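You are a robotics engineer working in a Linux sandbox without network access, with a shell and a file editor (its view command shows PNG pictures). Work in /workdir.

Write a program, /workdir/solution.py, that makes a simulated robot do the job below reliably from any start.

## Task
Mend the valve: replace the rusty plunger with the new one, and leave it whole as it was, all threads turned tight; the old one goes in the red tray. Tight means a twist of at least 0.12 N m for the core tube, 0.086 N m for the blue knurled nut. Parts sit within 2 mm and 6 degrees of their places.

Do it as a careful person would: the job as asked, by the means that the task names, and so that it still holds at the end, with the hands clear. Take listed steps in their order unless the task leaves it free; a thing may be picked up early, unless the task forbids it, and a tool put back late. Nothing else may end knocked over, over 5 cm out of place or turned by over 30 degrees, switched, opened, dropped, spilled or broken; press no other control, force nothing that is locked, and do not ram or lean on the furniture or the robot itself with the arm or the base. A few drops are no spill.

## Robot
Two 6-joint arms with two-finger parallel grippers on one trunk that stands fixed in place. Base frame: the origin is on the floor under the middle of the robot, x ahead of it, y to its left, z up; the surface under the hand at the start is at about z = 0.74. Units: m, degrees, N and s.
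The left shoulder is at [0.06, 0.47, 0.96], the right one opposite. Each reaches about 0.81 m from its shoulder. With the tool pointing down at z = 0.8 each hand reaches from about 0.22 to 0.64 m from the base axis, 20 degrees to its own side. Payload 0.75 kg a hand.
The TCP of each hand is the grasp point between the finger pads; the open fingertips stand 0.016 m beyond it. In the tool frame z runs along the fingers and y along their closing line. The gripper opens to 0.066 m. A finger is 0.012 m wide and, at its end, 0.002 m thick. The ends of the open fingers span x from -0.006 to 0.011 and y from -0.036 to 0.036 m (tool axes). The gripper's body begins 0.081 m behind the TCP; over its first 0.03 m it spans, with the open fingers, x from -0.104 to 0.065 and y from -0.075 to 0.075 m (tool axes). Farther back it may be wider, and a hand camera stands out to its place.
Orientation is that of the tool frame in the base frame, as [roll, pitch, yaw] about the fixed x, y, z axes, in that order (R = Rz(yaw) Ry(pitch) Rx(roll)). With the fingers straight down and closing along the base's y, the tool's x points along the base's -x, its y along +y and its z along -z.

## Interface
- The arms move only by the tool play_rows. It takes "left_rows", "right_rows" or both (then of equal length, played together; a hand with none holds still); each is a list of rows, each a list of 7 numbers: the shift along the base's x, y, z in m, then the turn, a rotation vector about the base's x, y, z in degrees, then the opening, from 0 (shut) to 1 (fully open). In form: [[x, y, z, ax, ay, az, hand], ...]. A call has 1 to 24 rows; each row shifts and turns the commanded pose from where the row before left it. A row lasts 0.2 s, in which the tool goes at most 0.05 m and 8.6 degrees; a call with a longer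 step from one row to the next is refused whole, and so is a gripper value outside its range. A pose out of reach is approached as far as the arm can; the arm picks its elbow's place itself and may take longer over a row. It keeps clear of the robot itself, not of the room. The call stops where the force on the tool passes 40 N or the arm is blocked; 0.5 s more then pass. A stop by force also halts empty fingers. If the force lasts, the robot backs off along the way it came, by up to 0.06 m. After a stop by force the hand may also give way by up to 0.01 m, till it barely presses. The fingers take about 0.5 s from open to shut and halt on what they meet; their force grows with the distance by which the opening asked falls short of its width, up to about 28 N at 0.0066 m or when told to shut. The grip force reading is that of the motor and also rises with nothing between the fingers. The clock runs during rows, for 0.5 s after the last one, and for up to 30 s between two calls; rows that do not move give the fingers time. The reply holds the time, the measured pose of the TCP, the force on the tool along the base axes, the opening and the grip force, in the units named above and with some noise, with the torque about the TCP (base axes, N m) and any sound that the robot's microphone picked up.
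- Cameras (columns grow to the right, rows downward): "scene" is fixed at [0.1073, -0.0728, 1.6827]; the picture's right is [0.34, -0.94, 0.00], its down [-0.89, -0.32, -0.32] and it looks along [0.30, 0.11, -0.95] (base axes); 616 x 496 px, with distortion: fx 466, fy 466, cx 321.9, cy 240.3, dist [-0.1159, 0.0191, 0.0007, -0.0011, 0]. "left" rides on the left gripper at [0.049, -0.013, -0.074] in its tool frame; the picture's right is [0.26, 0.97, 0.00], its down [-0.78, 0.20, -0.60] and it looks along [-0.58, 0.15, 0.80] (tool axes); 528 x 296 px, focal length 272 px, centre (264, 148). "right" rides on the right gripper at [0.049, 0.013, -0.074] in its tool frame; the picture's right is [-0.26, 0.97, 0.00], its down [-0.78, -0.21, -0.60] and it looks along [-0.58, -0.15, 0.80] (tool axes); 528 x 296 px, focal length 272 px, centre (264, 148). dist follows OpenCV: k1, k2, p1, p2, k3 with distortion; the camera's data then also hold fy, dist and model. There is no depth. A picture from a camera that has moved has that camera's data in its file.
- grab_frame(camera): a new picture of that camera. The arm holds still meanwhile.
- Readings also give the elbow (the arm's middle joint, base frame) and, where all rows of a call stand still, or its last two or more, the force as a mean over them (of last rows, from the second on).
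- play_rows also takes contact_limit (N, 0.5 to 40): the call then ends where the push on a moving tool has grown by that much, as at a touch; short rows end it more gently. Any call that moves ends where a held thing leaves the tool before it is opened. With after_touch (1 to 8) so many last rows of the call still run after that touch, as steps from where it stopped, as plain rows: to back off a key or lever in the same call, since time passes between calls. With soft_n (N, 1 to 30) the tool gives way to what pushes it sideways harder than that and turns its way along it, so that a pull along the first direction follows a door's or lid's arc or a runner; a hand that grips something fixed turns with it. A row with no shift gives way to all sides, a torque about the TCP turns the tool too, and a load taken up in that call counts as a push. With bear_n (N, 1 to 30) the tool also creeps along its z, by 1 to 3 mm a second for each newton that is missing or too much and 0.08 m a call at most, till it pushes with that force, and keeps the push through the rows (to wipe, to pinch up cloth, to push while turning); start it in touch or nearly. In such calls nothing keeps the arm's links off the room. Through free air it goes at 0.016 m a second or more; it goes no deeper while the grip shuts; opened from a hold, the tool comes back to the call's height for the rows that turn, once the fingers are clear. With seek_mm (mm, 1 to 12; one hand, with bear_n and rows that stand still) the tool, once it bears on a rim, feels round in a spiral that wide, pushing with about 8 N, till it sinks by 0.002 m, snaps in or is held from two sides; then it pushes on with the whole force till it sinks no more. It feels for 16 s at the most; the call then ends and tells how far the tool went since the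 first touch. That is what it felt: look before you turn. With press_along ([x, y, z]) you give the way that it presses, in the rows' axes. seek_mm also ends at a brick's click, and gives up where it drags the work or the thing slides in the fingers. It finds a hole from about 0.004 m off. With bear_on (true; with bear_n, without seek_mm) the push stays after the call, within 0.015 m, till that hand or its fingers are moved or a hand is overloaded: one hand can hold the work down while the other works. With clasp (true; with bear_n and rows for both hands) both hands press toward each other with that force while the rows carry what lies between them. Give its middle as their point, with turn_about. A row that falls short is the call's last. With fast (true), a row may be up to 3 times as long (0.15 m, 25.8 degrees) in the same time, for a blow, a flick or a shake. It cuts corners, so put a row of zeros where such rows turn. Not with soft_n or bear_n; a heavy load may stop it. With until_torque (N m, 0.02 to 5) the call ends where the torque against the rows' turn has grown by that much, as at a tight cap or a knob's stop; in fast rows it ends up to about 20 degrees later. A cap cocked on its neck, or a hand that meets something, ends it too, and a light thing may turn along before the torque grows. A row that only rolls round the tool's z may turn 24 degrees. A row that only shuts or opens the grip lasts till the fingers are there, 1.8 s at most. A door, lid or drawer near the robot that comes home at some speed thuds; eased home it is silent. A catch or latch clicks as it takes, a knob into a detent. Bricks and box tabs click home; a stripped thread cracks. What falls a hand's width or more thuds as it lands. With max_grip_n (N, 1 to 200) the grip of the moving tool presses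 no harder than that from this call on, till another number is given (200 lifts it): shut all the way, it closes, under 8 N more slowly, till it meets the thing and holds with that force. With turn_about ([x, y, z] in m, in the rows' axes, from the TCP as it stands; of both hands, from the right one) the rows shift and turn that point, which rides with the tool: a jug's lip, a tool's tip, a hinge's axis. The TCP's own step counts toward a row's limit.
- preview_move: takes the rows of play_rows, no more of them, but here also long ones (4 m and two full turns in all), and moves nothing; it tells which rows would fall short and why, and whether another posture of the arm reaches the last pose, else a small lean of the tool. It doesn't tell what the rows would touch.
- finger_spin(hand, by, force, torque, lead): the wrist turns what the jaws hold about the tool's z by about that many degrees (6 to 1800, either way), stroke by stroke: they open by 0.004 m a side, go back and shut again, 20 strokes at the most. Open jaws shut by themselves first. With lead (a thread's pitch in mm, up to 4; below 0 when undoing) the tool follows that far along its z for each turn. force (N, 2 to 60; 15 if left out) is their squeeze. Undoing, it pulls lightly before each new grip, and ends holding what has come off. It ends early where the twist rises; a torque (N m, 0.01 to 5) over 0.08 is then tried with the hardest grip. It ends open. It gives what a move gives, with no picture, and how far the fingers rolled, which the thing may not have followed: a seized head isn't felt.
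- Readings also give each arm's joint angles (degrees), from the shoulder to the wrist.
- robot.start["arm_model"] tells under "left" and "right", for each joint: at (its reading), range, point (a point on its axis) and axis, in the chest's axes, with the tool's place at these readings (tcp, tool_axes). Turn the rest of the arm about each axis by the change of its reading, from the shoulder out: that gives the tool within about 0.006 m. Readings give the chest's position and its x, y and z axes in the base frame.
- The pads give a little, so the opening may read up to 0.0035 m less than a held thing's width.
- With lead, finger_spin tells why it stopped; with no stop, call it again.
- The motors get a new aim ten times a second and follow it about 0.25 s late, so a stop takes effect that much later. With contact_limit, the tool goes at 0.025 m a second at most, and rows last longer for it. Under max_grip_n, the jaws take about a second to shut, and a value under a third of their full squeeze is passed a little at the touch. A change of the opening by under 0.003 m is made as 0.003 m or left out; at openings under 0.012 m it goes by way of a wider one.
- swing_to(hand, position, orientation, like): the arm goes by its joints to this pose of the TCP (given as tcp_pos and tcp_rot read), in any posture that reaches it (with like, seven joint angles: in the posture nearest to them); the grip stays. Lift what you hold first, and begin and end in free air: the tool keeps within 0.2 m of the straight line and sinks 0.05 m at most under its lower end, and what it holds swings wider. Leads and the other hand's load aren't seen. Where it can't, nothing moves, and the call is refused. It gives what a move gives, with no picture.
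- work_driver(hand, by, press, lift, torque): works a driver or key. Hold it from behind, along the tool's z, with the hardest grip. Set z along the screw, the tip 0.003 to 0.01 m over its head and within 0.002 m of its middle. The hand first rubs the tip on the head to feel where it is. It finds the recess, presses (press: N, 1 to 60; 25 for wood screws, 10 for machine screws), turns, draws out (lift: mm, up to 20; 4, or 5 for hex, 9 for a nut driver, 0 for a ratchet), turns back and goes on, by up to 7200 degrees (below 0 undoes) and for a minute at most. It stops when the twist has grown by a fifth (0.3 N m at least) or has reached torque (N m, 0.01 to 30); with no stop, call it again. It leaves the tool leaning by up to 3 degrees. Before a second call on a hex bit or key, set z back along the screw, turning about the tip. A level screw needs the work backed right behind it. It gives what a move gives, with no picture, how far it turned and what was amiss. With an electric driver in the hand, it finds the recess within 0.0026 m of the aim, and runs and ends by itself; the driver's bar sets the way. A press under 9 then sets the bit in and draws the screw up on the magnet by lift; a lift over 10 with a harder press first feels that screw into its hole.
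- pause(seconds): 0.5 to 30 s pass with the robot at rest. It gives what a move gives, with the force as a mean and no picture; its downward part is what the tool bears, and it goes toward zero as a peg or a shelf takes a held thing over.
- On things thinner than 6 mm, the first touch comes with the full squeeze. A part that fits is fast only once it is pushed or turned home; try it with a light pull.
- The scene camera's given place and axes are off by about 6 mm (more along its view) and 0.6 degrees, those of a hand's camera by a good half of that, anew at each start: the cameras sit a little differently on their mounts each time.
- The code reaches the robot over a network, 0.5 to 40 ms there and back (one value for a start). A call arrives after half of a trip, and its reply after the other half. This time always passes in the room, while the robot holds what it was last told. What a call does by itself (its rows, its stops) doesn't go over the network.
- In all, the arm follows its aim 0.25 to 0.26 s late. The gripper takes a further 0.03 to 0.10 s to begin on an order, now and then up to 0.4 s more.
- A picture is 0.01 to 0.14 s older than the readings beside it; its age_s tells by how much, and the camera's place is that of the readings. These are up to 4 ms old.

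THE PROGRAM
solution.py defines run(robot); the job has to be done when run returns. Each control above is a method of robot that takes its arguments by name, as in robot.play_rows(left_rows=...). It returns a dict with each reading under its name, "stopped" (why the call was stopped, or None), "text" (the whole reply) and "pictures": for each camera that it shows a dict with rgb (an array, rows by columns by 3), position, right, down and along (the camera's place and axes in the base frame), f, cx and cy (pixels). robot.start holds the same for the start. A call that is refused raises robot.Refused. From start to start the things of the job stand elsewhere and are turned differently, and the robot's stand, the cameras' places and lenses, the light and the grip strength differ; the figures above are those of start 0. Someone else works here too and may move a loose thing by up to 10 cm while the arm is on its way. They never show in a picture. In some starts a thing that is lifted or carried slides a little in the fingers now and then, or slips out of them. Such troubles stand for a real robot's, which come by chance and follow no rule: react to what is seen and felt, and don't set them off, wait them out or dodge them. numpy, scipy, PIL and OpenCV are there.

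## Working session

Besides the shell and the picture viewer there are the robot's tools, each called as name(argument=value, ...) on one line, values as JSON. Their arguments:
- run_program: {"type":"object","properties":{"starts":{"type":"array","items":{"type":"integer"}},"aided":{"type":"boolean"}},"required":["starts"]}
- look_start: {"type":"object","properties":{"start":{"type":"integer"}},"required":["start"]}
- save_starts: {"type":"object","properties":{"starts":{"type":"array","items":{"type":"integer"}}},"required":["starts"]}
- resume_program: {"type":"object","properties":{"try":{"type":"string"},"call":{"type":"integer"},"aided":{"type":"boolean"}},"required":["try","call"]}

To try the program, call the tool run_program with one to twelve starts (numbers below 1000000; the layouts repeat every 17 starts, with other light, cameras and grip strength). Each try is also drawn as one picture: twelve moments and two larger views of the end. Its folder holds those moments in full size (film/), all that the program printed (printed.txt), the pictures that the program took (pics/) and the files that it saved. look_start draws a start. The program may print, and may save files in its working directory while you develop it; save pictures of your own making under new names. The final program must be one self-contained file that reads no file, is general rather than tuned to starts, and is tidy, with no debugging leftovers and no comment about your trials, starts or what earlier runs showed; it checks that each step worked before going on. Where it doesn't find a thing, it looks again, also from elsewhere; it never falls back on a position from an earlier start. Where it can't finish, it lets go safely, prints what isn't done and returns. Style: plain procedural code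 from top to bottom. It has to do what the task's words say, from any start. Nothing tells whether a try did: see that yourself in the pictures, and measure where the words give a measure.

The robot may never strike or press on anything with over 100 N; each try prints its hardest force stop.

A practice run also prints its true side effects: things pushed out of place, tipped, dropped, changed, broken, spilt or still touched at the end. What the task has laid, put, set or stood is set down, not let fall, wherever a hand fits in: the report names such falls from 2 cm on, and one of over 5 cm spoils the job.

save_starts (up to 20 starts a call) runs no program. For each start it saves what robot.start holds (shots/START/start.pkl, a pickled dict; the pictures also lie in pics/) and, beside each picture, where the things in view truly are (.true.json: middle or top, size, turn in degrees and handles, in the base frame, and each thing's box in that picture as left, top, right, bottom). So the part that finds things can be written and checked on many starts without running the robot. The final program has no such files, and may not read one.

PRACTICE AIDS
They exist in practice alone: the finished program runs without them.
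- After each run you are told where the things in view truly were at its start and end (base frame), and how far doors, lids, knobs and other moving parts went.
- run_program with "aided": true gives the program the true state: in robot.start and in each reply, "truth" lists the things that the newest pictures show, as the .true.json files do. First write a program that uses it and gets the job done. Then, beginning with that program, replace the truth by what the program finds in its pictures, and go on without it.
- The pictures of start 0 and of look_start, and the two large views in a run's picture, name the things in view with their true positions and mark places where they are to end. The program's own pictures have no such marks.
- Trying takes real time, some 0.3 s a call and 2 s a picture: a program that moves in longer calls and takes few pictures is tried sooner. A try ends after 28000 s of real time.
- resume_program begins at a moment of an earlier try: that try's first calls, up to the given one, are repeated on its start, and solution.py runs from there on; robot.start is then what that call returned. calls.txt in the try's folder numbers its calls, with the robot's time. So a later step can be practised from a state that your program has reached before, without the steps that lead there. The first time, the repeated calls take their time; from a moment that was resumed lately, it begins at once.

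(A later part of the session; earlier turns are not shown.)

```bash
cd /workdir && ls && wc -l src/*.py && cat build.py devlog.py && cat src/0*.py src/10_geometry.py src/15_models.py
```

```text
an1.py
an2.py
an3.py
ba0.pkl
ba0.py
build.py
cal.pkl
cases.pkl
dev.py
devlog.py
dv.py
fing.py
mont.py
pics
runs
shots
solution.py
src
start0
t1.py
t10.py
t11.py
t12.py
t13.py
t14.py
t2.pkl
t2.py
t3.py
t4.py
t5.py
t6.py
t7.py
t8.py
t9.py
v
x1.py
x2.py
x3.py
x4.py
x5.py
x6.py
xc.py
  154 src/10_geometry.py
   39 src/15_models.py
  168 src/20_vision.py
  299 src/30_arm.py
  167 src/40_bench.py
   58 src/50_finding.py
  885 total
import glob,sys
s=''.join(open(f).read() for f in sorted(glob.glob('/workdir/src/[0-8]*.py')))
for f in sys.argv[1:]: s+='\n\n'+open(f).read()
open('/workdir/solution.py','w').write(s.rstrip()+'\n')
import pickle as _pk, os as _os
np.set_printoptions(suppress=True,precision=2,linewidth=200)
_LOG=open('dev.txt','w'); _VIEWS=[]; _TRUTH={}
def dbg(*a): print(*a,file=_LOG,flush=True)
U6=np.array([1e3]*3+[57.3]*3)
_look=look
def look(arm,tag=''):
    v=_look(arm); d=dict(vars(v)); d['image']=d['image'].astype(np.uint8); d['tag']=tag; d['t']=arm.reply['t']; d['hand']=arm.hand
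    _os.makedirs('views',exist_ok=True); _pk.dump(d,open(f'views/{len(_VIEWS):03d}.pkl','wb')); _VIEWS.append(1)
    return v
def truth(reply,name):
    return next((t for t in reply['truth'] if t['name']==name),None)
def save_arm(arm,name,**k):
    _pk.dump(({a:b for a,b in vars(arm).items() if a not in('robot','reply')},k),open(name+'.pkl','wb'))
def load_arm(robot,path):
    d,k=_pk.load(open(path,'rb')); arm=SimpleNamespace(**d); arm.robot=robot; note(arm,robot.start)
    if not hasattr(arm,'aim'): arm.aim=arm.joints+SAG+arm.lag; arm.given_mount=inverse(arm.read)@camera_pose(robot.start['pictures'][arm.hand])
    return arm,k
_drive=drive
def drive(arm,aims,still=1,**o):
    r=_drive(arm,aims,still,**o); h=arm.hand; _TRUTH.update({t['name']:t for t in r.get('truth',[])})
    dbg('   drive',r['t'],arm.tool[:3,3]*1e3,'lag',(lag(arm)/DEG),'F',r[h+'_contact_force'],'Tz',r[h+'_torque'][2],'op',r[h+'_opening'],r[h+'_grip_force'],r['stopped'] or '',o or '',extra(r)); return r
def extra(r):
    return ' / '.join(l for l in r['text'].split('\n') if not l.startswith(('t:','left_','right_','chest','left joints','right joints','stopped')))
"""Mend the solenoid valve: strip it, bin the rusty plunger, fit the new one and rebuild it.

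Lengths are in m and angles in radians unless a name says otherwise. A pose is a 4 x 4 matrix.
"""
from types import SimpleNamespace

import cv2
import numpy as np
from scipy.optimize import least_squares
from scipy.spatial import ConvexHull
from scipy.spatial.transform import Rotation

MM = 0.001
DEG = np.pi / 180
X, Y, Z = np.eye(3)
TABLE = 0.74  # about; the valve's sightings refine it


# ---------------------------------------------------------------- poses

def unit(v):
    return v / np.maximum(np.linalg.norm(v, axis=-1, keepdims=True), 1e-12)


def pose(position=(0, 0, 0), turn=(0, 0, 0)):
    """The pose at a position, turned by a rotation vector or matrix."""
    result = np.eye(4)
    result[:3, :3] = turn if np.ndim(turn) == 2 else cv2.Rodrigues(np.array(turn, float))[0]
    result[:3, 3] = position
    return result


def inverse(frame):
    return pose(-frame[:3, :3].T @ frame[:3, 3], frame[:3, :3].T)


def place(frame, points):
    return np.asarray(points) @ frame[:3, :3].T + frame[:3, 3]


def nudged(frame, step):
    """The frame shifted by step[:3] and turned about its own origin by step[3:], in outer axes."""
    return pose(frame[:3, 3] + step[:3], pose(turn=step[3:])[:3, :3] @ frame[:3, :3])


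def shifted(frame, shift):
    return pose(frame[:3, 3] + shift, frame[:3, :3])


def step_between(start, end):
    """The step that nudges one pose into another."""
    turn = Rotation.from_matrix(end[:3, :3] @ start[:3, :3].T).as_rotvec()
    return np.r_[end[:3, 3] - start[:3, 3], turn]


def heading(vector):
    return np.arctan2(vector[1], vector[0])


def level(angle):
    return np.array([np.cos(angle), np.sin(angle), 0.0])


def wrapped(angle):
    return (angle + np.pi) % (2 * np.pi) - np.pi


# ---------------------------------------------------------------- solids

def polygon(across, sides=32):
    """A regular outline, given by its width across the flats; with many sides, a circle."""
    angles = (np.arange(sides) + 0.5) * 2 * np.pi / sides
    return np.c_[np.cos(angles), np.sin(angles)] * across / 2 / np.cos(np.pi / sides)


def rectangle(length, width, radius=0.0):
    corners = np.array([[1, 1], [-1, 1], [-1, -1], [1, -1]]) * [length / 2 - radius, width / 2 - radius]
    if not radius:
        return corners
    angles = (np.arange(4)[:, None] + np.linspace(0, 1, 6)) * np.pi / 2
    return (corners[:, None] + radius * np.stack([np.cos(angles), np.sin(angles)], -1)).reshape(-1, 2)


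def hull(points):
    """A convex solid that can hide things but has no edges to be fitted."""
    planes = np.unique(ConvexHull(points).equations.round(7), axis=0)
    return SimpleNamespace(corners=np.array(points), planes=planes)


def prism(outline, bottom, top, frame=np.eye(4), bore=None, rims=(0, 1)):
    """A convex outline drawn out along z, in mm, with the rim of a bore on its ends."""
    outline, ends = np.array(outline) * MM, np.array([bottom, top]) * MM
    solid = hull(place(frame, [[*corner, z] for corner in outline for z in ends]))
    solid.outline, solid.ends, solid.frame, solid.rims = outline, ends, frame, rims
    solid.bore = bore
    return solid


def moved(solids, frame):
    """The solids, as things that hide others, at a pose."""
    back = inverse(frame)
    return [SimpleNamespace(corners=place(frame, solid.corners), planes=solid.planes @ back) for solid in solids]


def hidden(points, eye, solids, margin):
    """Which points lie behind one of the solids, each grown by the margin."""
    covered = np.zeros(len(points), bool)
    for solid in solids:
        start = solid.planes[:, :3] @ eye + solid.planes[:, 3] - margin
        slope = (points - eye) @ solid.planes[:, :3].T
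        crossing = -start / np.where(abs(slope) < 1e-12, 1e-12, slope)
        enter = np.where(slope < 0, crossing, 0).max(1)
        leave = np.where(slope >= 0, crossing, 1).min(1)
        covered |= enter < np.minimum(leave, 1)
    return covered


def rim_samples(outline, spacing):
    """Points along an outline, with its direction and the number of the side at each."""
    sides = np.roll(outline, -1, 0) - outline
    lengths = np.linalg.norm(sides, axis=1)
    count = max(8, int(lengths.sum() / spacing))
    along = (np.arange(count) + 0.5) * lengths.sum() / count
    side = np.searchsorted(np.cumsum(lengths), along)
    part = (along - np.cumsum(lengths)[side]) / lengths[side] + 1
    return outline[side] + sides[side] * part[:, None], unit(sides)[side], side


def prism_edges(solid, eye, spacing):
    """Points and directions of the edges that a prism turns to the eye."""
    eye = place(inverse(solid.frame), eye)
    sides = unit(np.roll(solid.outline, -1, 0) - solid.outline)
    facing = ((eye[:2] - solid.outline) * np.c_[sides[:, 1], -sides[:, 0]]).sum(1) > 0
    points, directions = [np.zeros((0, 3))], [np.zeros((0, 3))]
    for end in solid.rims:
        z = solid.ends[end]
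        face_seen = (eye[2] > z) == bool(end)
        rim, tangent, side = rim_samples(solid.outline, spacing)
        rims = [(rim[facing[side] | face_seen], tangent[facing[side] | face_seen])]
        if face_seen and solid.bore is not None:
            rims.append(rim_samples(polygon(solid.bore * MM), spacing)[:2])
        for rim, tangent in rims:
            points.append(np.c_[rim, np.full(len(rim), z)])
            directions.append(np.c_[tangent, np.zeros(len(rim))])
    sharp = (sides * np.roll(sides, 1, 0)).sum(1) < 0.8
    before = np.roll(facing, 1)
    count = max(1, int(np.ptp(solid.ends) / spacing))
    heights = solid.ends[0] + (np.arange(count) + 0.5) * np.ptp(solid.ends) / count
    for corner in solid.outline[(facing != before) | (sharp & facing)]:
        points.append(np.c_[np.tile(corner, (count, 1)), heights])
        directions.append(np.tile(Z, (count, 1)))
    return place(solid.frame, np.concatenate(points)), np.concatenate(directions) @ solid.frame[:3, :3].T


# ---------------------------------------------------------------- the parts, each with its origin under its axis

def port(side):
    frame = pose([0, 0, 30.5 * MM], Y * side * np.pi / 2)
    return [prism(polygon(26, 6), 25, 38, frame, rims=[0]), prism(polygon(30, 6), 38, 54, frame),
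            prism(polygon(22), 54, 60, frame)]


BODY = ([prism(rectangle(50, 46, 6), 8, 62), prism(rectangle(140, 80), 0, 7.5)] + port(1) + port(-1)
        + [prism(polygon(8.5), 8, 10.7, pose([x * MM, y * MM, 0]), rims=[1]) for x in (-59, 59) for y in (-29, 29)])
NUT = [prism(polygon(28), 0, 13, bore=10.5)]
COIL = [prism(rectangle(38.5, 38.5, 7), 0, 39, bore=19), prism(rectangle(7, 26) + [22.5, 0], 7.5, 34)]
TUBE = [prism(polygon(17.6), 18, 56), prism(polygon(9.8), 56, 66.7, rims=[1]), prism(polygon(36, 6), 7, 18)]
SPRING = [prism(polygon(12.1), 0, 16, bore=9.2)]
PLUNGER = [prism(polygon(13.9), 0, 37.8), prism(polygon(8.5), 38, 45.2, rims=[1])]
TRAY = [prism(rectangle(100, 76, 10), 0, 24)]
PLATFORM = hull([[x, y, z] for x in (-0.2, 0.185) for y in (-0.62, 0.62) for z in (0.78, 0.85)])  # the arms' own base


def stacked(solids, frame):
    """The solids of a part as they sit at a pose in another part's frame."""
    return [prism(s.outline / MM, *(s.ends / MM), frame @ s.frame, s.bore, s.rims) for s in solids]


def finger(side, opening, shape=(3.6, 5.0, 0.35, 0.095, 0.2, 0.45, 0.0)):
    """One finger in the tool's frame, with the three edges of its outline round the tip."""
    middle, half, far_x, far_y, near_x, near_y, thick = shape
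    flip, out = np.array([1, side, 1]) * MM, np.array([0, opening / 2 / MM, 0])
    far, near = np.array([middle - half, 0, 16]), np.array([middle + half, thick, 16])
    up_far, up_near = np.array([-far_x, far_y, -1]), np.array([near_x, near_y, -1])
    solid = hull((np.array([far, near, near + [0, 0.5, 0], far + 75 * up_far, far + 75 * up_far + [0, 22, 0],
                            near + 75 * up_near, near + 75 * up_near * [1, 0.2, 1]]) + out) * flip)
    lines = [(far + 3 * up_far, far + 36 * up_far, 18), (near + 2 * up_near, near + 24 * up_near, 18),
             (0.8 * far + 0.2 * near, 0.2 * far + 0.8 * near, 8)]
    solid.wires = (np.concatenate([(np.linspace(a, b, n) + out) * flip for a, b, n in lines]),
                   np.concatenate([np.tile(unit((b - a) * flip), (n, 1)) for a, b, n in lines]))
    return solid

cat: 'src/0*.py': No such file or directory
```

```bash
cd /workdir && cat src/20_vision.py src/30_arm.py
```

```text
# ---------------------------------------------------------------- fitting solids to pictures

EDGE_STEP = 14.0  # the step in colour that counts as half an edge


def project(view, points):
    """Pixel positions of points; those behind the camera land far outside the picture."""
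    local = place(inverse(view.camera), points)
    flat = local[..., :2] / np.maximum(local[..., 2:], 1e-3)
    return flat * view.focal + view.centre


def sight_lines(view, pixels):
    flat = (np.asarray(pixels, float) - view.centre) / view.focal
    return unit(np.concatenate([flat, np.ones_like(flat[..., :1])], -1) @ view.camera[:3, :3].T)


def on_plane(view, pixels, height):
    """Where the sight lines of pixels meet a level plane."""
    lines, eye = sight_lines(view, pixels), view.camera[:3, 3]
    return eye + lines * (height - eye[2]) / np.minimum(lines[..., 2:], -1e-3)


def in_picture(view, pixels, border=3):
    size = np.array(view.image.shape[1::-1])
    return np.all((pixels >= border) & (pixels <= size - 1 - border), axis=-1)


def sample(image, pixels):
    """The image at a two-dimensional array of pixel positions."""
    return cv2.remap(image, pixels.astype(np.float32), None, cv2.INTER_LINEAR, borderMode=cv2.BORDER_REPLICATE)


def visible_edges(view, solids, frame, spacing_px=4):
    """Edge points of a model that show in a view: in the model's frame, as pixels, and their pixel normals."""
    eye = place(inverse(frame), view.camera[:3, 3])
    spacing = spacing_px * np.linalg.norm(eye - solids[0].corners.mean(0)) / view.focal
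    edges = [prism_edges(solid, eye, spacing) for solid in solids if hasattr(solid, "outline")]
    edges += [solid.wires for solid in solids if hasattr(solid, "wires")]
    points, directions = (np.concatenate(part) for part in zip(*edges))
    pixels = project(view, place(frame, points))
    tangent = unit(project(view, place(frame, points + 1e-4 * directions)) - pixels)
    seen = in_picture(view, pixels) & ~hidden(points, eye, solids, -0.2 * MM)
    seen &= ~hidden(place(frame, points), view.camera[:3, 3], view.blockers, 0.4 * MM)
    return points[seen], pixels[seen], np.c_[-tangent[:, 1], tangent[:, 0]][seen]


def edge_peaks(view, pixels, normals, reach):
    """Offsets and strengths (0 to 1) of the colour edges that cross each normal."""
    offsets = np.arange(-reach - 1.5, reach + 1.6, 0.5)
    lines = pixels[:, None] + normals[:, None] * offsets[:, None]
    aside = np.c_[normals[:, 1], -normals[:, 0]][:, None]
    profile = sum(sample(view.image, lines + k * aside) for k in (-1, 0, 1)) / 3
    slope = np.linalg.norm(profile[:, 3:] - profile[:, :-3], axis=2)
    left, middle, right = slope[:, :-2], slope[:, 1:-1], slope[:, 2:]
    fine = 0.25 * (left - right) / np.minimum(left - 2 * middle + right, -1e-6)
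    strength = np.where((middle > left) & (middle >= right), middle ** 2 / (middle ** 2 + EDGE_STEP ** 2), 0)
    return offsets[2:-3] + 0.25 + np.clip(fine, -0.5, 0.5), strength


def pixel_rates(view, points, normals, origin):
    """How each point's pixel moves along its normal with a step of the model about its origin."""
    local = place(inverse(view.camera), points)
    rate = np.c_[normals, -(normals * local[:, :2]).sum(1) / local[:, 2]] * view.focal / local[:, 2:]
    rate = rate @ view.camera[:3, :3].T
    return np.c_[rate, np.cross(points - origin, rate)]


def fit(views, solids, frame, spread, reach=4.0):
    """Draw a model onto the edges in the views, from a first pose that may be off by the spread (six numbers).

    Gives the pose, the share of the edges that were found, and the information matrix of the pose.
    """
    first, prior = frame, np.diag(1 / np.square(spread))
    for width in np.geomspace(reach, 0.7, 7):
        information, pull, found = np.zeros((6, 6)), np.zeros(6), [np.zeros(0)]
        for view in views:
            points, pixels, normals = visible_edges(view, solids, frame)
            if len(points) < 4:
                continue
            offsets, strength = edge_peaks(view, pixels, normals, 2.5 * width)
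            weights = strength * np.exp(-0.5 * (offsets / width) ** 2)
            total = weights.sum(1)
            trust = total / (total + 0.25) / (1 + width ** 2)
            rates = pixel_rates(view, place(frame, points), normals, frame[:3, 3])
            information += (rates.T * trust) @ rates
            pull += rates.T @ (trust * (weights * offsets).sum(1) / np.maximum(total, 1e-9))
            found.append(weights.max(1))
        frame = nudged(frame, 1.3 * np.linalg.solve(information + prior, pull - prior @ step_between(first, frame)))
    found = np.concatenate(found)
    return SimpleNamespace(pose=frame, score=found.sum() / max(len(found), 20), information=information,
                           count=len(found))


def edge_maps(view):
    """For eight directions, how strongly the picture has an edge across that direction near each pixel."""
    if view.maps is None:
        smooth = cv2.GaussianBlur(view.image, (0, 0), 0.8)
        across, down = (cv2.Sobel(smooth, -1, *order) / 4 for order in ((1, 0), (0, 1)))
        slopes = [np.linalg.norm(across * np.cos(a) + down * np.sin(a), axis=2) for a in np.arange(8) * np.pi / 8]
        maps = [np.maximum(slopes[k] - 1.5 * slopes[(k + 4) % 8], 0) for k in range(8)]
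        view.maps = np.array([cv2.GaussianBlur(m ** 2 / (m ** 2 + EDGE_STEP ** 2), (0, 0), 1.2) for m in maps],
                             np.float32)
    return view.maps


def best_shift(view, solids, frame, reach):
    """Slide a model's edges over the picture: the best score, and the pixel shift that gives it."""
    _, pixels, normals = visible_edges(view, solids, frame)
    maps = np.pad(edge_maps(view), ((0, 0), (reach, reach), (reach, reach)))
    bins = np.round(np.arctan2(normals[:, 1], normals[:, 0]) / (np.pi / 8)).astype(int) % 8
    size = 2 * reach + 1
    total = np.zeros((size, size))
    for k, (column, row) in zip(bins, np.round(pixels).astype(int)):
        total += maps[k, row:row + size, column:column + size]
    row, column = np.unravel_index(total.argmax(), total.shape)
    return total.max() / max(len(pixels), 20), np.array([column, row]) - reach


def search(view, solids, frames, reach, slide_level=False):
    """Each of the poses, slid across the view to where it suits best: (score, pose) pairs, the best first."""
    results = []
    for frame in frames:
        score, shift = best_shift(view, solids, frame, reach)
        middle = place(frame, solids[0].corners.mean(0))
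        pixel, eye = project(view, middle) + shift, view.camera[:3, 3]
        if slide_level:
            there = on_plane(view, pixel, middle[2])
        else:
            there = eye + sight_lines(view, pixel) * np.linalg.norm(middle - eye)
        results.append((score, shifted(frame, there - middle)))
    return sorted(results, key=lambda result: -result[0])




def match(view, solids, frames, reach, spread, slide_level=True):
    """Search from several poses and fit the most promising: the best fit."""
    guesses = [frame for _, frame in search(view, solids, frames, reach, slide_level)[:3]]
    rough = max((fit([view], solids, guess, spread, 5) for guess in guesses), key=lambda found: found.score)
    return fit([view], solids, rough.pose, np.array(spread) / 2, 2.5)


def colours(view):
    """For each pixel, as logarithms: red and blue against green, lightness, and lightness against the surroundings."""
    if view.colours is None:
        red, green, blue = np.moveaxis(np.log(cv2.GaussianBlur(view.image, (0, 0), 1.0) + 8), 2, 0)
        around = np.log(cv2.medianBlur(view.image[..., 1].astype(np.uint8), 31) + np.float32(8))
        view.colours = np.dstack([red - green, blue - green, green, green - around])
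    return view.colours


def silhouette(view, solids, grow=0):
    """The pixels that placed solids cover, grown by some pixels."""
    mask = np.zeros(view.image.shape[:2], np.uint8)
    for solid in solids:
        if (place(inverse(view.camera), solid.corners)[:, 2] > 2 * MM).all():
            outline = np.clip(project(view, solid.corners), -5000, 5000).round().astype(np.int32)
            cv2.fillConvexPoly(mask, cv2.convexHull(outline), 1)
    return cv2.dilate(mask, np.ones((2 * grow + 1, 2 * grow + 1))) > 0


def patches(mask, gap):
    """The areas and middles of a mask's patches, rid of specks and joined over gaps, the largest first."""
    mask = cv2.morphologyEx(mask.astype(np.uint8), cv2.MORPH_OPEN, np.ones((3, 3)))
    mask = cv2.morphologyEx(mask, cv2.MORPH_CLOSE, np.ones((gap, gap)))
    _, _, stats, middles = cv2.connectedComponentsWithStats(mask)
    return sorted(zip(stats[1:, cv2.CC_STAT_AREA], middles[1:]), key=lambda patch: -patch[0])
# ---------------------------------------------------------------- the arms

JOINTS = [0, 1, 3, 4, 5, 6]
FULL_OPENING = 0.066
WRIST = 0.2  # from the TCP back to where the wrist's axes meet
REACH = 0.597  # from the shoulder to the wrist, with the elbow still a little bent
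STICKING = np.array([0.33, 0.62, 0.55, 0.12, 0.15, 0.25]) * DEG  # how far friction lets each joint trail its aim
SAG = np.array([0, -0.9, -0.65, 0, 0, 0]) * DEG  # and how far the arm's weight does


def new_arm(robot, hand):
    start = robot.start
    model = start["arm_model"][hand]
    chest = pose(start["chest position"], np.array(start["chest axes"]).T)
    arm = SimpleNamespace(
        robot=robot, hand=hand, zero=np.radians(model["at"])[JOINTS], limits=np.radians(model["range"])[JOINTS],
        axes=unit(np.array(model["axis"])[JOINTS] @ chest[:3, :3].T),
        points=place(chest, np.array(model["point"])[JOINTS]),
        rest=chest @ pose(model["tcp"], Rotation.from_matrix(np.array(model["tool_axes"]).T).as_matrix()),
        errors=np.zeros(6), grip=1.0, fingers_mount=None)
    note(arm, start)
    arm.aim = arm.joints + SAG
    arm.mount = arm.given_mount = inverse(arm.read) @ camera_pose(start["pictures"][hand])
    return arm


def forward(arm, joints):
    """The tool's pose at joint angles, and its rates of shift and turn with each joint."""
    frame, axes, points = np.eye(4), [], []
    for axis, point, angle in zip(arm.axes, arm.points, joints - arm.zero):
        axes.append(frame[:3, :3] @ axis)
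        points.append(place(frame, point))
        turn = cv2.Rodrigues(axis * angle)[0]
        frame = frame @ pose(point - turn @ point, turn)
    tool = frame @ arm.rest
    return tool, np.r_[np.cross(axes, tool[:3, 3] - np.array(points)).T, np.array(axes).T]


def backward(arm, tool, joints):
    """Joint angles near the given ones that bring the tool to a pose, and by how far they miss it."""
    weight = np.array([1, 1, 1, 0.2, 0.2, 0.2])
    for _ in range(40):
        there, rates = forward(arm, joints)
        miss, rates = step_between(there, tool) * weight, rates * weight[:, None]
        if np.linalg.norm(miss) < 1e-5:
            break
        step = np.linalg.solve(rates.T @ rates + (1e-6 + 0.1 * miss @ miss) * np.eye(6), rates.T @ miss)
        joints = np.clip(joints + step, *arm.limits.T)
    return joints, np.linalg.norm(miss)


def true_tool(arm, joints, read, errors):
    return forward(arm, joints + errors)[0] @ inverse(forward(arm, joints)[0]) @ read


def note(arm, reply):
    """Take in the readings of a reply."""
    hand = arm.hand
    turn = Rotation.from_euler("xyz", reply[hand + "_tcp_rot"], degrees=True).as_matrix()
    arm.reply, arm.read = reply, pose(reply[hand + "_tcp_pos"], turn)
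    arm.joints = backward(arm, arm.read, np.radians(reply[hand + "_joint angles"])[JOINTS])[0]
    arm.tool = true_tool(arm, arm.joints, arm.read, arm.errors)
    arm.opening = reply[hand + "_opening"]
    return reply


def drive(arm, aims, still=1, turn_limit=8.5 * DEG, **options):
    """Take the motors' aim through a list of joint angles, then let the arm come to rest."""
    poses = [forward(arm, joints)[0] for joints in [arm.aim, *aims]]
    steps = []
    for step in (step_between(*pair) for pair in zip(poses, poses[1:])):
        parts = int(max(np.linalg.norm(step[:3]) / 0.045, np.linalg.norm(step[3:]) / turn_limit)) + 1
        steps += [step / parts] * parts
    steps += [np.zeros(6)] * still
    rows = [[*step[:3], *np.degrees(step[3:]), arm.grip] for step in steps]
    for first in range(0, len(rows), 24):
        reply = note(arm, arm.robot.play_rows(**{arm.hand + "_rows": rows[first:first + 24]}, **options))
        if reply["stopped"]:
            arm.aim = arm.joints + SAG
            return reply
    arm.aim = [arm.aim, *aims][-1]
    return reply


def lag(arm):
    """How far each joint's aim is ahead of it, beyond what the arm's weight asks."""
    return arm.aim - SAG - arm.joints


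def led(ahead, change):
    """The lead that gets joints over their friction when they are to move by a change."""
    way = np.sign(change)
    return ahead + way * np.clip(0.85 * STICKING - way * ahead, 0, 3 * abs(change))


def nudge(arm, aim):
    """Make a small change of aim. The robot ignores such a change unless it comes with a larger one: a twist."""
    return drive(arm, [aim + np.eye(6)[5] * 6 * DEG * np.sign(-aim[5] or 1), aim])


def stretch(arm, tool):
    """How far the wrist is from the shoulder."""
    return np.linalg.norm(place(tool, -Z * WRIST) - arm.points[1])


def in_reach(arm, tool, point=np.zeros(3), reach=REACH):
    """The pose, leaned outward about a point of the tool just so far that the wrist is within reach."""
    pivot = place(tool, point)
    axis = np.cross(level(heading(pivot - arm.points[1])), Z)
    for lean in np.arange(0, 50, 0.5) * DEG:
        leaned = pose(pivot, axis * lean) @ pose(-pivot) @ tool
        if stretch(arm, leaned) <= reach:
            break
    return leaned


def posture(arm, tool):
    """The joint angles that give a true pose of the tool, and by how far they miss it."""
    joints = arm.joints + arm.errors
    for _ in range(2):
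        sideways = forward(arm, joints)[0][:3, :3].T @ tool[:3, 0]
        joints[5] = wrapped(joints[5] - heading(sideways))
        joints, miss = backward(arm, tool, joints)
    return joints, miss


def move(arm, tool, speed=0.03, still=1, **options):
    """Go straight to a true pose of the tool; the speed is the way for each row."""
    joints, ahead, aims = arm.joints + arm.errors, lag(arm), []
    first, spin = joints[5], posture(arm, tool)[0][5] - joints[5]
    unspun = tool @ pose(turn=Z * spin)
    step = step_between(arm.tool, unspun)
    count = int(max(np.linalg.norm(step[:3]) / speed, (np.linalg.norm(step[3:]) + abs(spin)) / (6 * DEG))) + 1
    for share in np.arange(1, count + 1) / count:
        before = joints
        joints = backward(arm, in_reach(arm, nudged(arm.tool, step * share), reach=0.604), np.r_[joints[:5], first])[0]
        joints[5] = first + spin * share
        ahead = led(ahead, joints - before)
        aims.append(joints - arm.errors + SAG + ahead)
    small = np.linalg.norm(step[:3]) < 3 * MM and count == 1
    reply = nudge(arm, aims[0]) if small else drive(arm, aims, still, **options)
    arm.aim = arm.joints + SAG + np.clip(lag(arm), -STICKING, STICKING)
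    return reply


def wrist_swing(arm, tool, point):
    """The change of the wrist's joints alone, which hardly stick, that brings a point of the tool over its place."""
    rates = forward(arm, arm.joints + arm.errors)[1][:, 3:]
    lever = arm.tool[:3, :3] @ point
    sideways = (rates[:3] + np.cross(rates[3:].T, lever).T)[:2]
    miss = np.r_[(place(tool, point) - place(arm.tool, point))[:2], 0]
    return np.r_[0, 0, 0, np.linalg.lstsq(np.r_[sideways, 0.2 * rates[5:]], miss, rcond=0.05)[0]]


def settle(arm, tool, point=np.zeros(3), within=0.5 * MM, height=1.0 * MM, tries=14):
    """Move to a pose and correct until a point of the tool is at its place."""
    for _ in range(tries):
        miss = place(tool, point) - place(arm.tool, point)
        sideways, turn = np.linalg.norm(miss[:2]), np.linalg.norm(step_between(arm.tool, tool)[3:])
        if abs(miss[2]) > height or sideways > 2.5 * MM or turn > 1.2 * DEG:
            move(arm, tool)
        elif sideways > within:
            nudge(arm, arm.aim + wrist_swing(arm, tool, point))
        else:
            return True
    return False


def push(arm):
    """The upward force on the tool, friction included."""
    return arm.reply[arm.hand + "_contact_force"][2]


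def lower(arm, tool, point=np.zeros(3), careful=0.0, guided=0.0, press=4.0):
    """Lower the tool to a pose, a point of it kept over its place, until it is there or something bears it.

    From `careful` above the pose it goes in fine steps; from `guided` above it, a bore steers it.
    Gives how far above the pose it has stopped.
    """
    free, borne = [], 0
    for _ in range(70):
        gap = (place(arm.tool, point) - place(tool, point))[2]
        if gap < 0.5 * MM or borne >= 2:
            break
        joints, swing = arm.joints + arm.errors, wrist_swing(arm, tool, point) * (gap > guided)
        off_line = np.linalg.norm(swing[3:5]) * WRIST > 0.9 * MM and gap < careful + 3 * MM and not borne
        drop = min(gap, np.clip((gap - careful) / 2, 1.2 * MM, 6 * MM))
        change = backward(arm, shifted(arm.tool, -Z * drop * (0.3 if off_line else 1)), joints)[0] - joints
        ahead = np.r_[led(lag(arm), change)[:3], np.clip(lag(arm)[3:], -0.8 * DEG, 0.8 * DEG) - lag(arm)[3:]]
        nudge(arm, np.r_[(arm.joints + SAG)[:3], arm.aim[3:]] + np.r_[ahead[:3], 0, 0, 0] + change + 0.8 * swing)
        if gap > careful or len(free) < 2:
            free.append(push(arm))
        borne = borne + 1 if push(arm) > np.median(free[-5:]) + press else 0
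    return gap


def roll(arm, angle, rise=0.0, rate=20 * DEG, **options):
    """Turn the last joint alone, anticlockwise as seen from above, while the tool rises."""
    count = int(abs(angle) / rate) + 1
    risen = backward(arm, shifted(forward(arm, arm.aim)[0], Z * rise), arm.aim)[0] - arm.aim
    return drive(arm, [arm.aim + (risen + np.eye(6)[5] * angle) * k / count for k in range(1, count + 1)],
                 turn_limit=23 * DEG, **options)


def set_jaws(arm, width, **options):
    arm.grip = float(np.clip(width / FULL_OPENING, 0, 1))
    return drive(arm, [], 2, **options)


def let_go(arm, width):
    """Take the strain off the arm, so that it stays where it is, and open the jaws."""
    nudge(arm, arm.joints + SAG)
    set_jaws(arm, width)
    arm.aim = arm.joints + SAG + 0.5 * lag(arm)


def pointing(position, yaw, lean=0.0):
    """A tool pose with the camera looking along the yaw and the fingers leaning that way from straight down."""
    return pose(position, Z * yaw) @ pose(turn=Y * (np.pi - lean))


# ---------------------------------------------------------------- the hand cameras

def camera_pose(picture):
    axes = np.c_[picture["right"], picture["down"], picture["along"]]
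    return pose(picture["position"], Rotation.from_matrix(axes).as_matrix())


def fingers(opening):
    return [finger(1, opening), finger(-1, opening)]


def placed(arm, view):
    """Put a view's camera where it truly was, by all that is known of the arm."""
    view.tool = true_tool(arm, view.joints, view.read, arm.errors)
    view.camera = view.tool @ arm.mount
    view.blockers = view.fingers = moved(fingers(view.opening), view.tool)
    return view


def look(arm):
    """A picture from the hand's camera."""
    picture = arm.robot.grab_frame(camera=arm.hand)["pictures"][arm.hand]
    arm.read = camera_pose(picture) @ inverse(arm.given_mount)
    arm.joints = backward(arm, arm.read, arm.joints)[0]
    arm.tool = true_tool(arm, arm.joints, arm.read, arm.errors)
    return placed(arm, SimpleNamespace(
        image=picture["rgb"].astype(np.float32), focal=picture["f"], maps=None, colours=None,
        centre=np.array([picture["cx"], picture["cy"]]) - 0.5, joints=arm.joints, read=arm.read, opening=arm.opening))


def eyeing(arm, point, yaw, distance):
    """A pose within reach from which the camera sees a point between the fingertips."""
    tool = pointing([0, 0, 0], yaw)
    seen = place(arm.mount, unit(np.array([0, -0.13, 1])) * distance)
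    return in_reach(arm, shifted(tool, point - place(tool, seen)), seen)


def find_mount(arm, view):
    """Find how the camera sits on the hand from the outline of the open fingers."""
    local = SimpleNamespace(**{**vars(view), "camera": arm.mount, "blockers": []})
    model = fingers(arm.opening)
    guesses = search(local, model, [pose(arm.mount[:3, 2] * depth) for depth in np.arange(-14, 15, 2) * MM], 45)
    found = fit([local], model, guesses[0][1], [4 * MM] * 3 + [0.3 * DEG] * 3, 3)
    if found.score > 0.65:
        arm.mount = arm.fingers_mount = inverse(found.pose) @ arm.mount
        placed(arm, view)


def sighting(view, found):
    """Where a picture showed the valve, in the camera's own frame, and how surely."""
    turn = np.kron(np.eye(2), view.camera[:3, :3])
    spread = 0.3 * np.linalg.inv(found.information + np.eye(6)) + np.diag([0.15 * MM] * 3 + [0.06 * DEG] * 3) ** 2
    return SimpleNamespace(view=view, valve=inverse(view.camera) @ found.pose,
                           weight=np.linalg.inv(np.linalg.cholesky(turn.T @ spread @ turn)))


def calibrate(arm, sightings, valve):
    """Work out the errors of the joints and of the camera's mount from sightings of the valve. Gives its pose."""
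    prior = np.r_[[1 * DEG] * 3, [2.5 * DEG] * 3, [0.3 * MM] * 3, [0.25 * DEG] * 3, 0.05, 0.05, 2 * MM, 0.2]

    def unpack(values):
        errors, mount, (x, y, z, yaw) = np.split(values * prior, [6, 12])
        there = pose([valve[0, 3] + x, valve[1, 3] + y, TABLE + z], Z * (heading(valve[:3, 0]) + yaw))
        return errors, nudged(pose(), mount) @ arm.fingers_mount, there

    def misses(values):
        errors, mount, there = unpack(values)
        rows = []
        for seen in sightings:
            camera = true_tool(arm, seen.view.joints, seen.view.read, errors) @ mount
            rows.append(seen.weight @ step_between(seen.valve, inverse(camera) @ there))
        rows = np.concatenate(rows)
        return np.r_[values, rows / (1 + rows ** 2 / 16) ** 0.25]

    first = np.r_[arm.errors / prior[:6], np.zeros(10)]
    arm.errors, arm.mount, valve = unpack(least_squares(misses, first, xtol=1e-3, ftol=1e-4).x)
    note(arm, arm.reply)
    return valve
```

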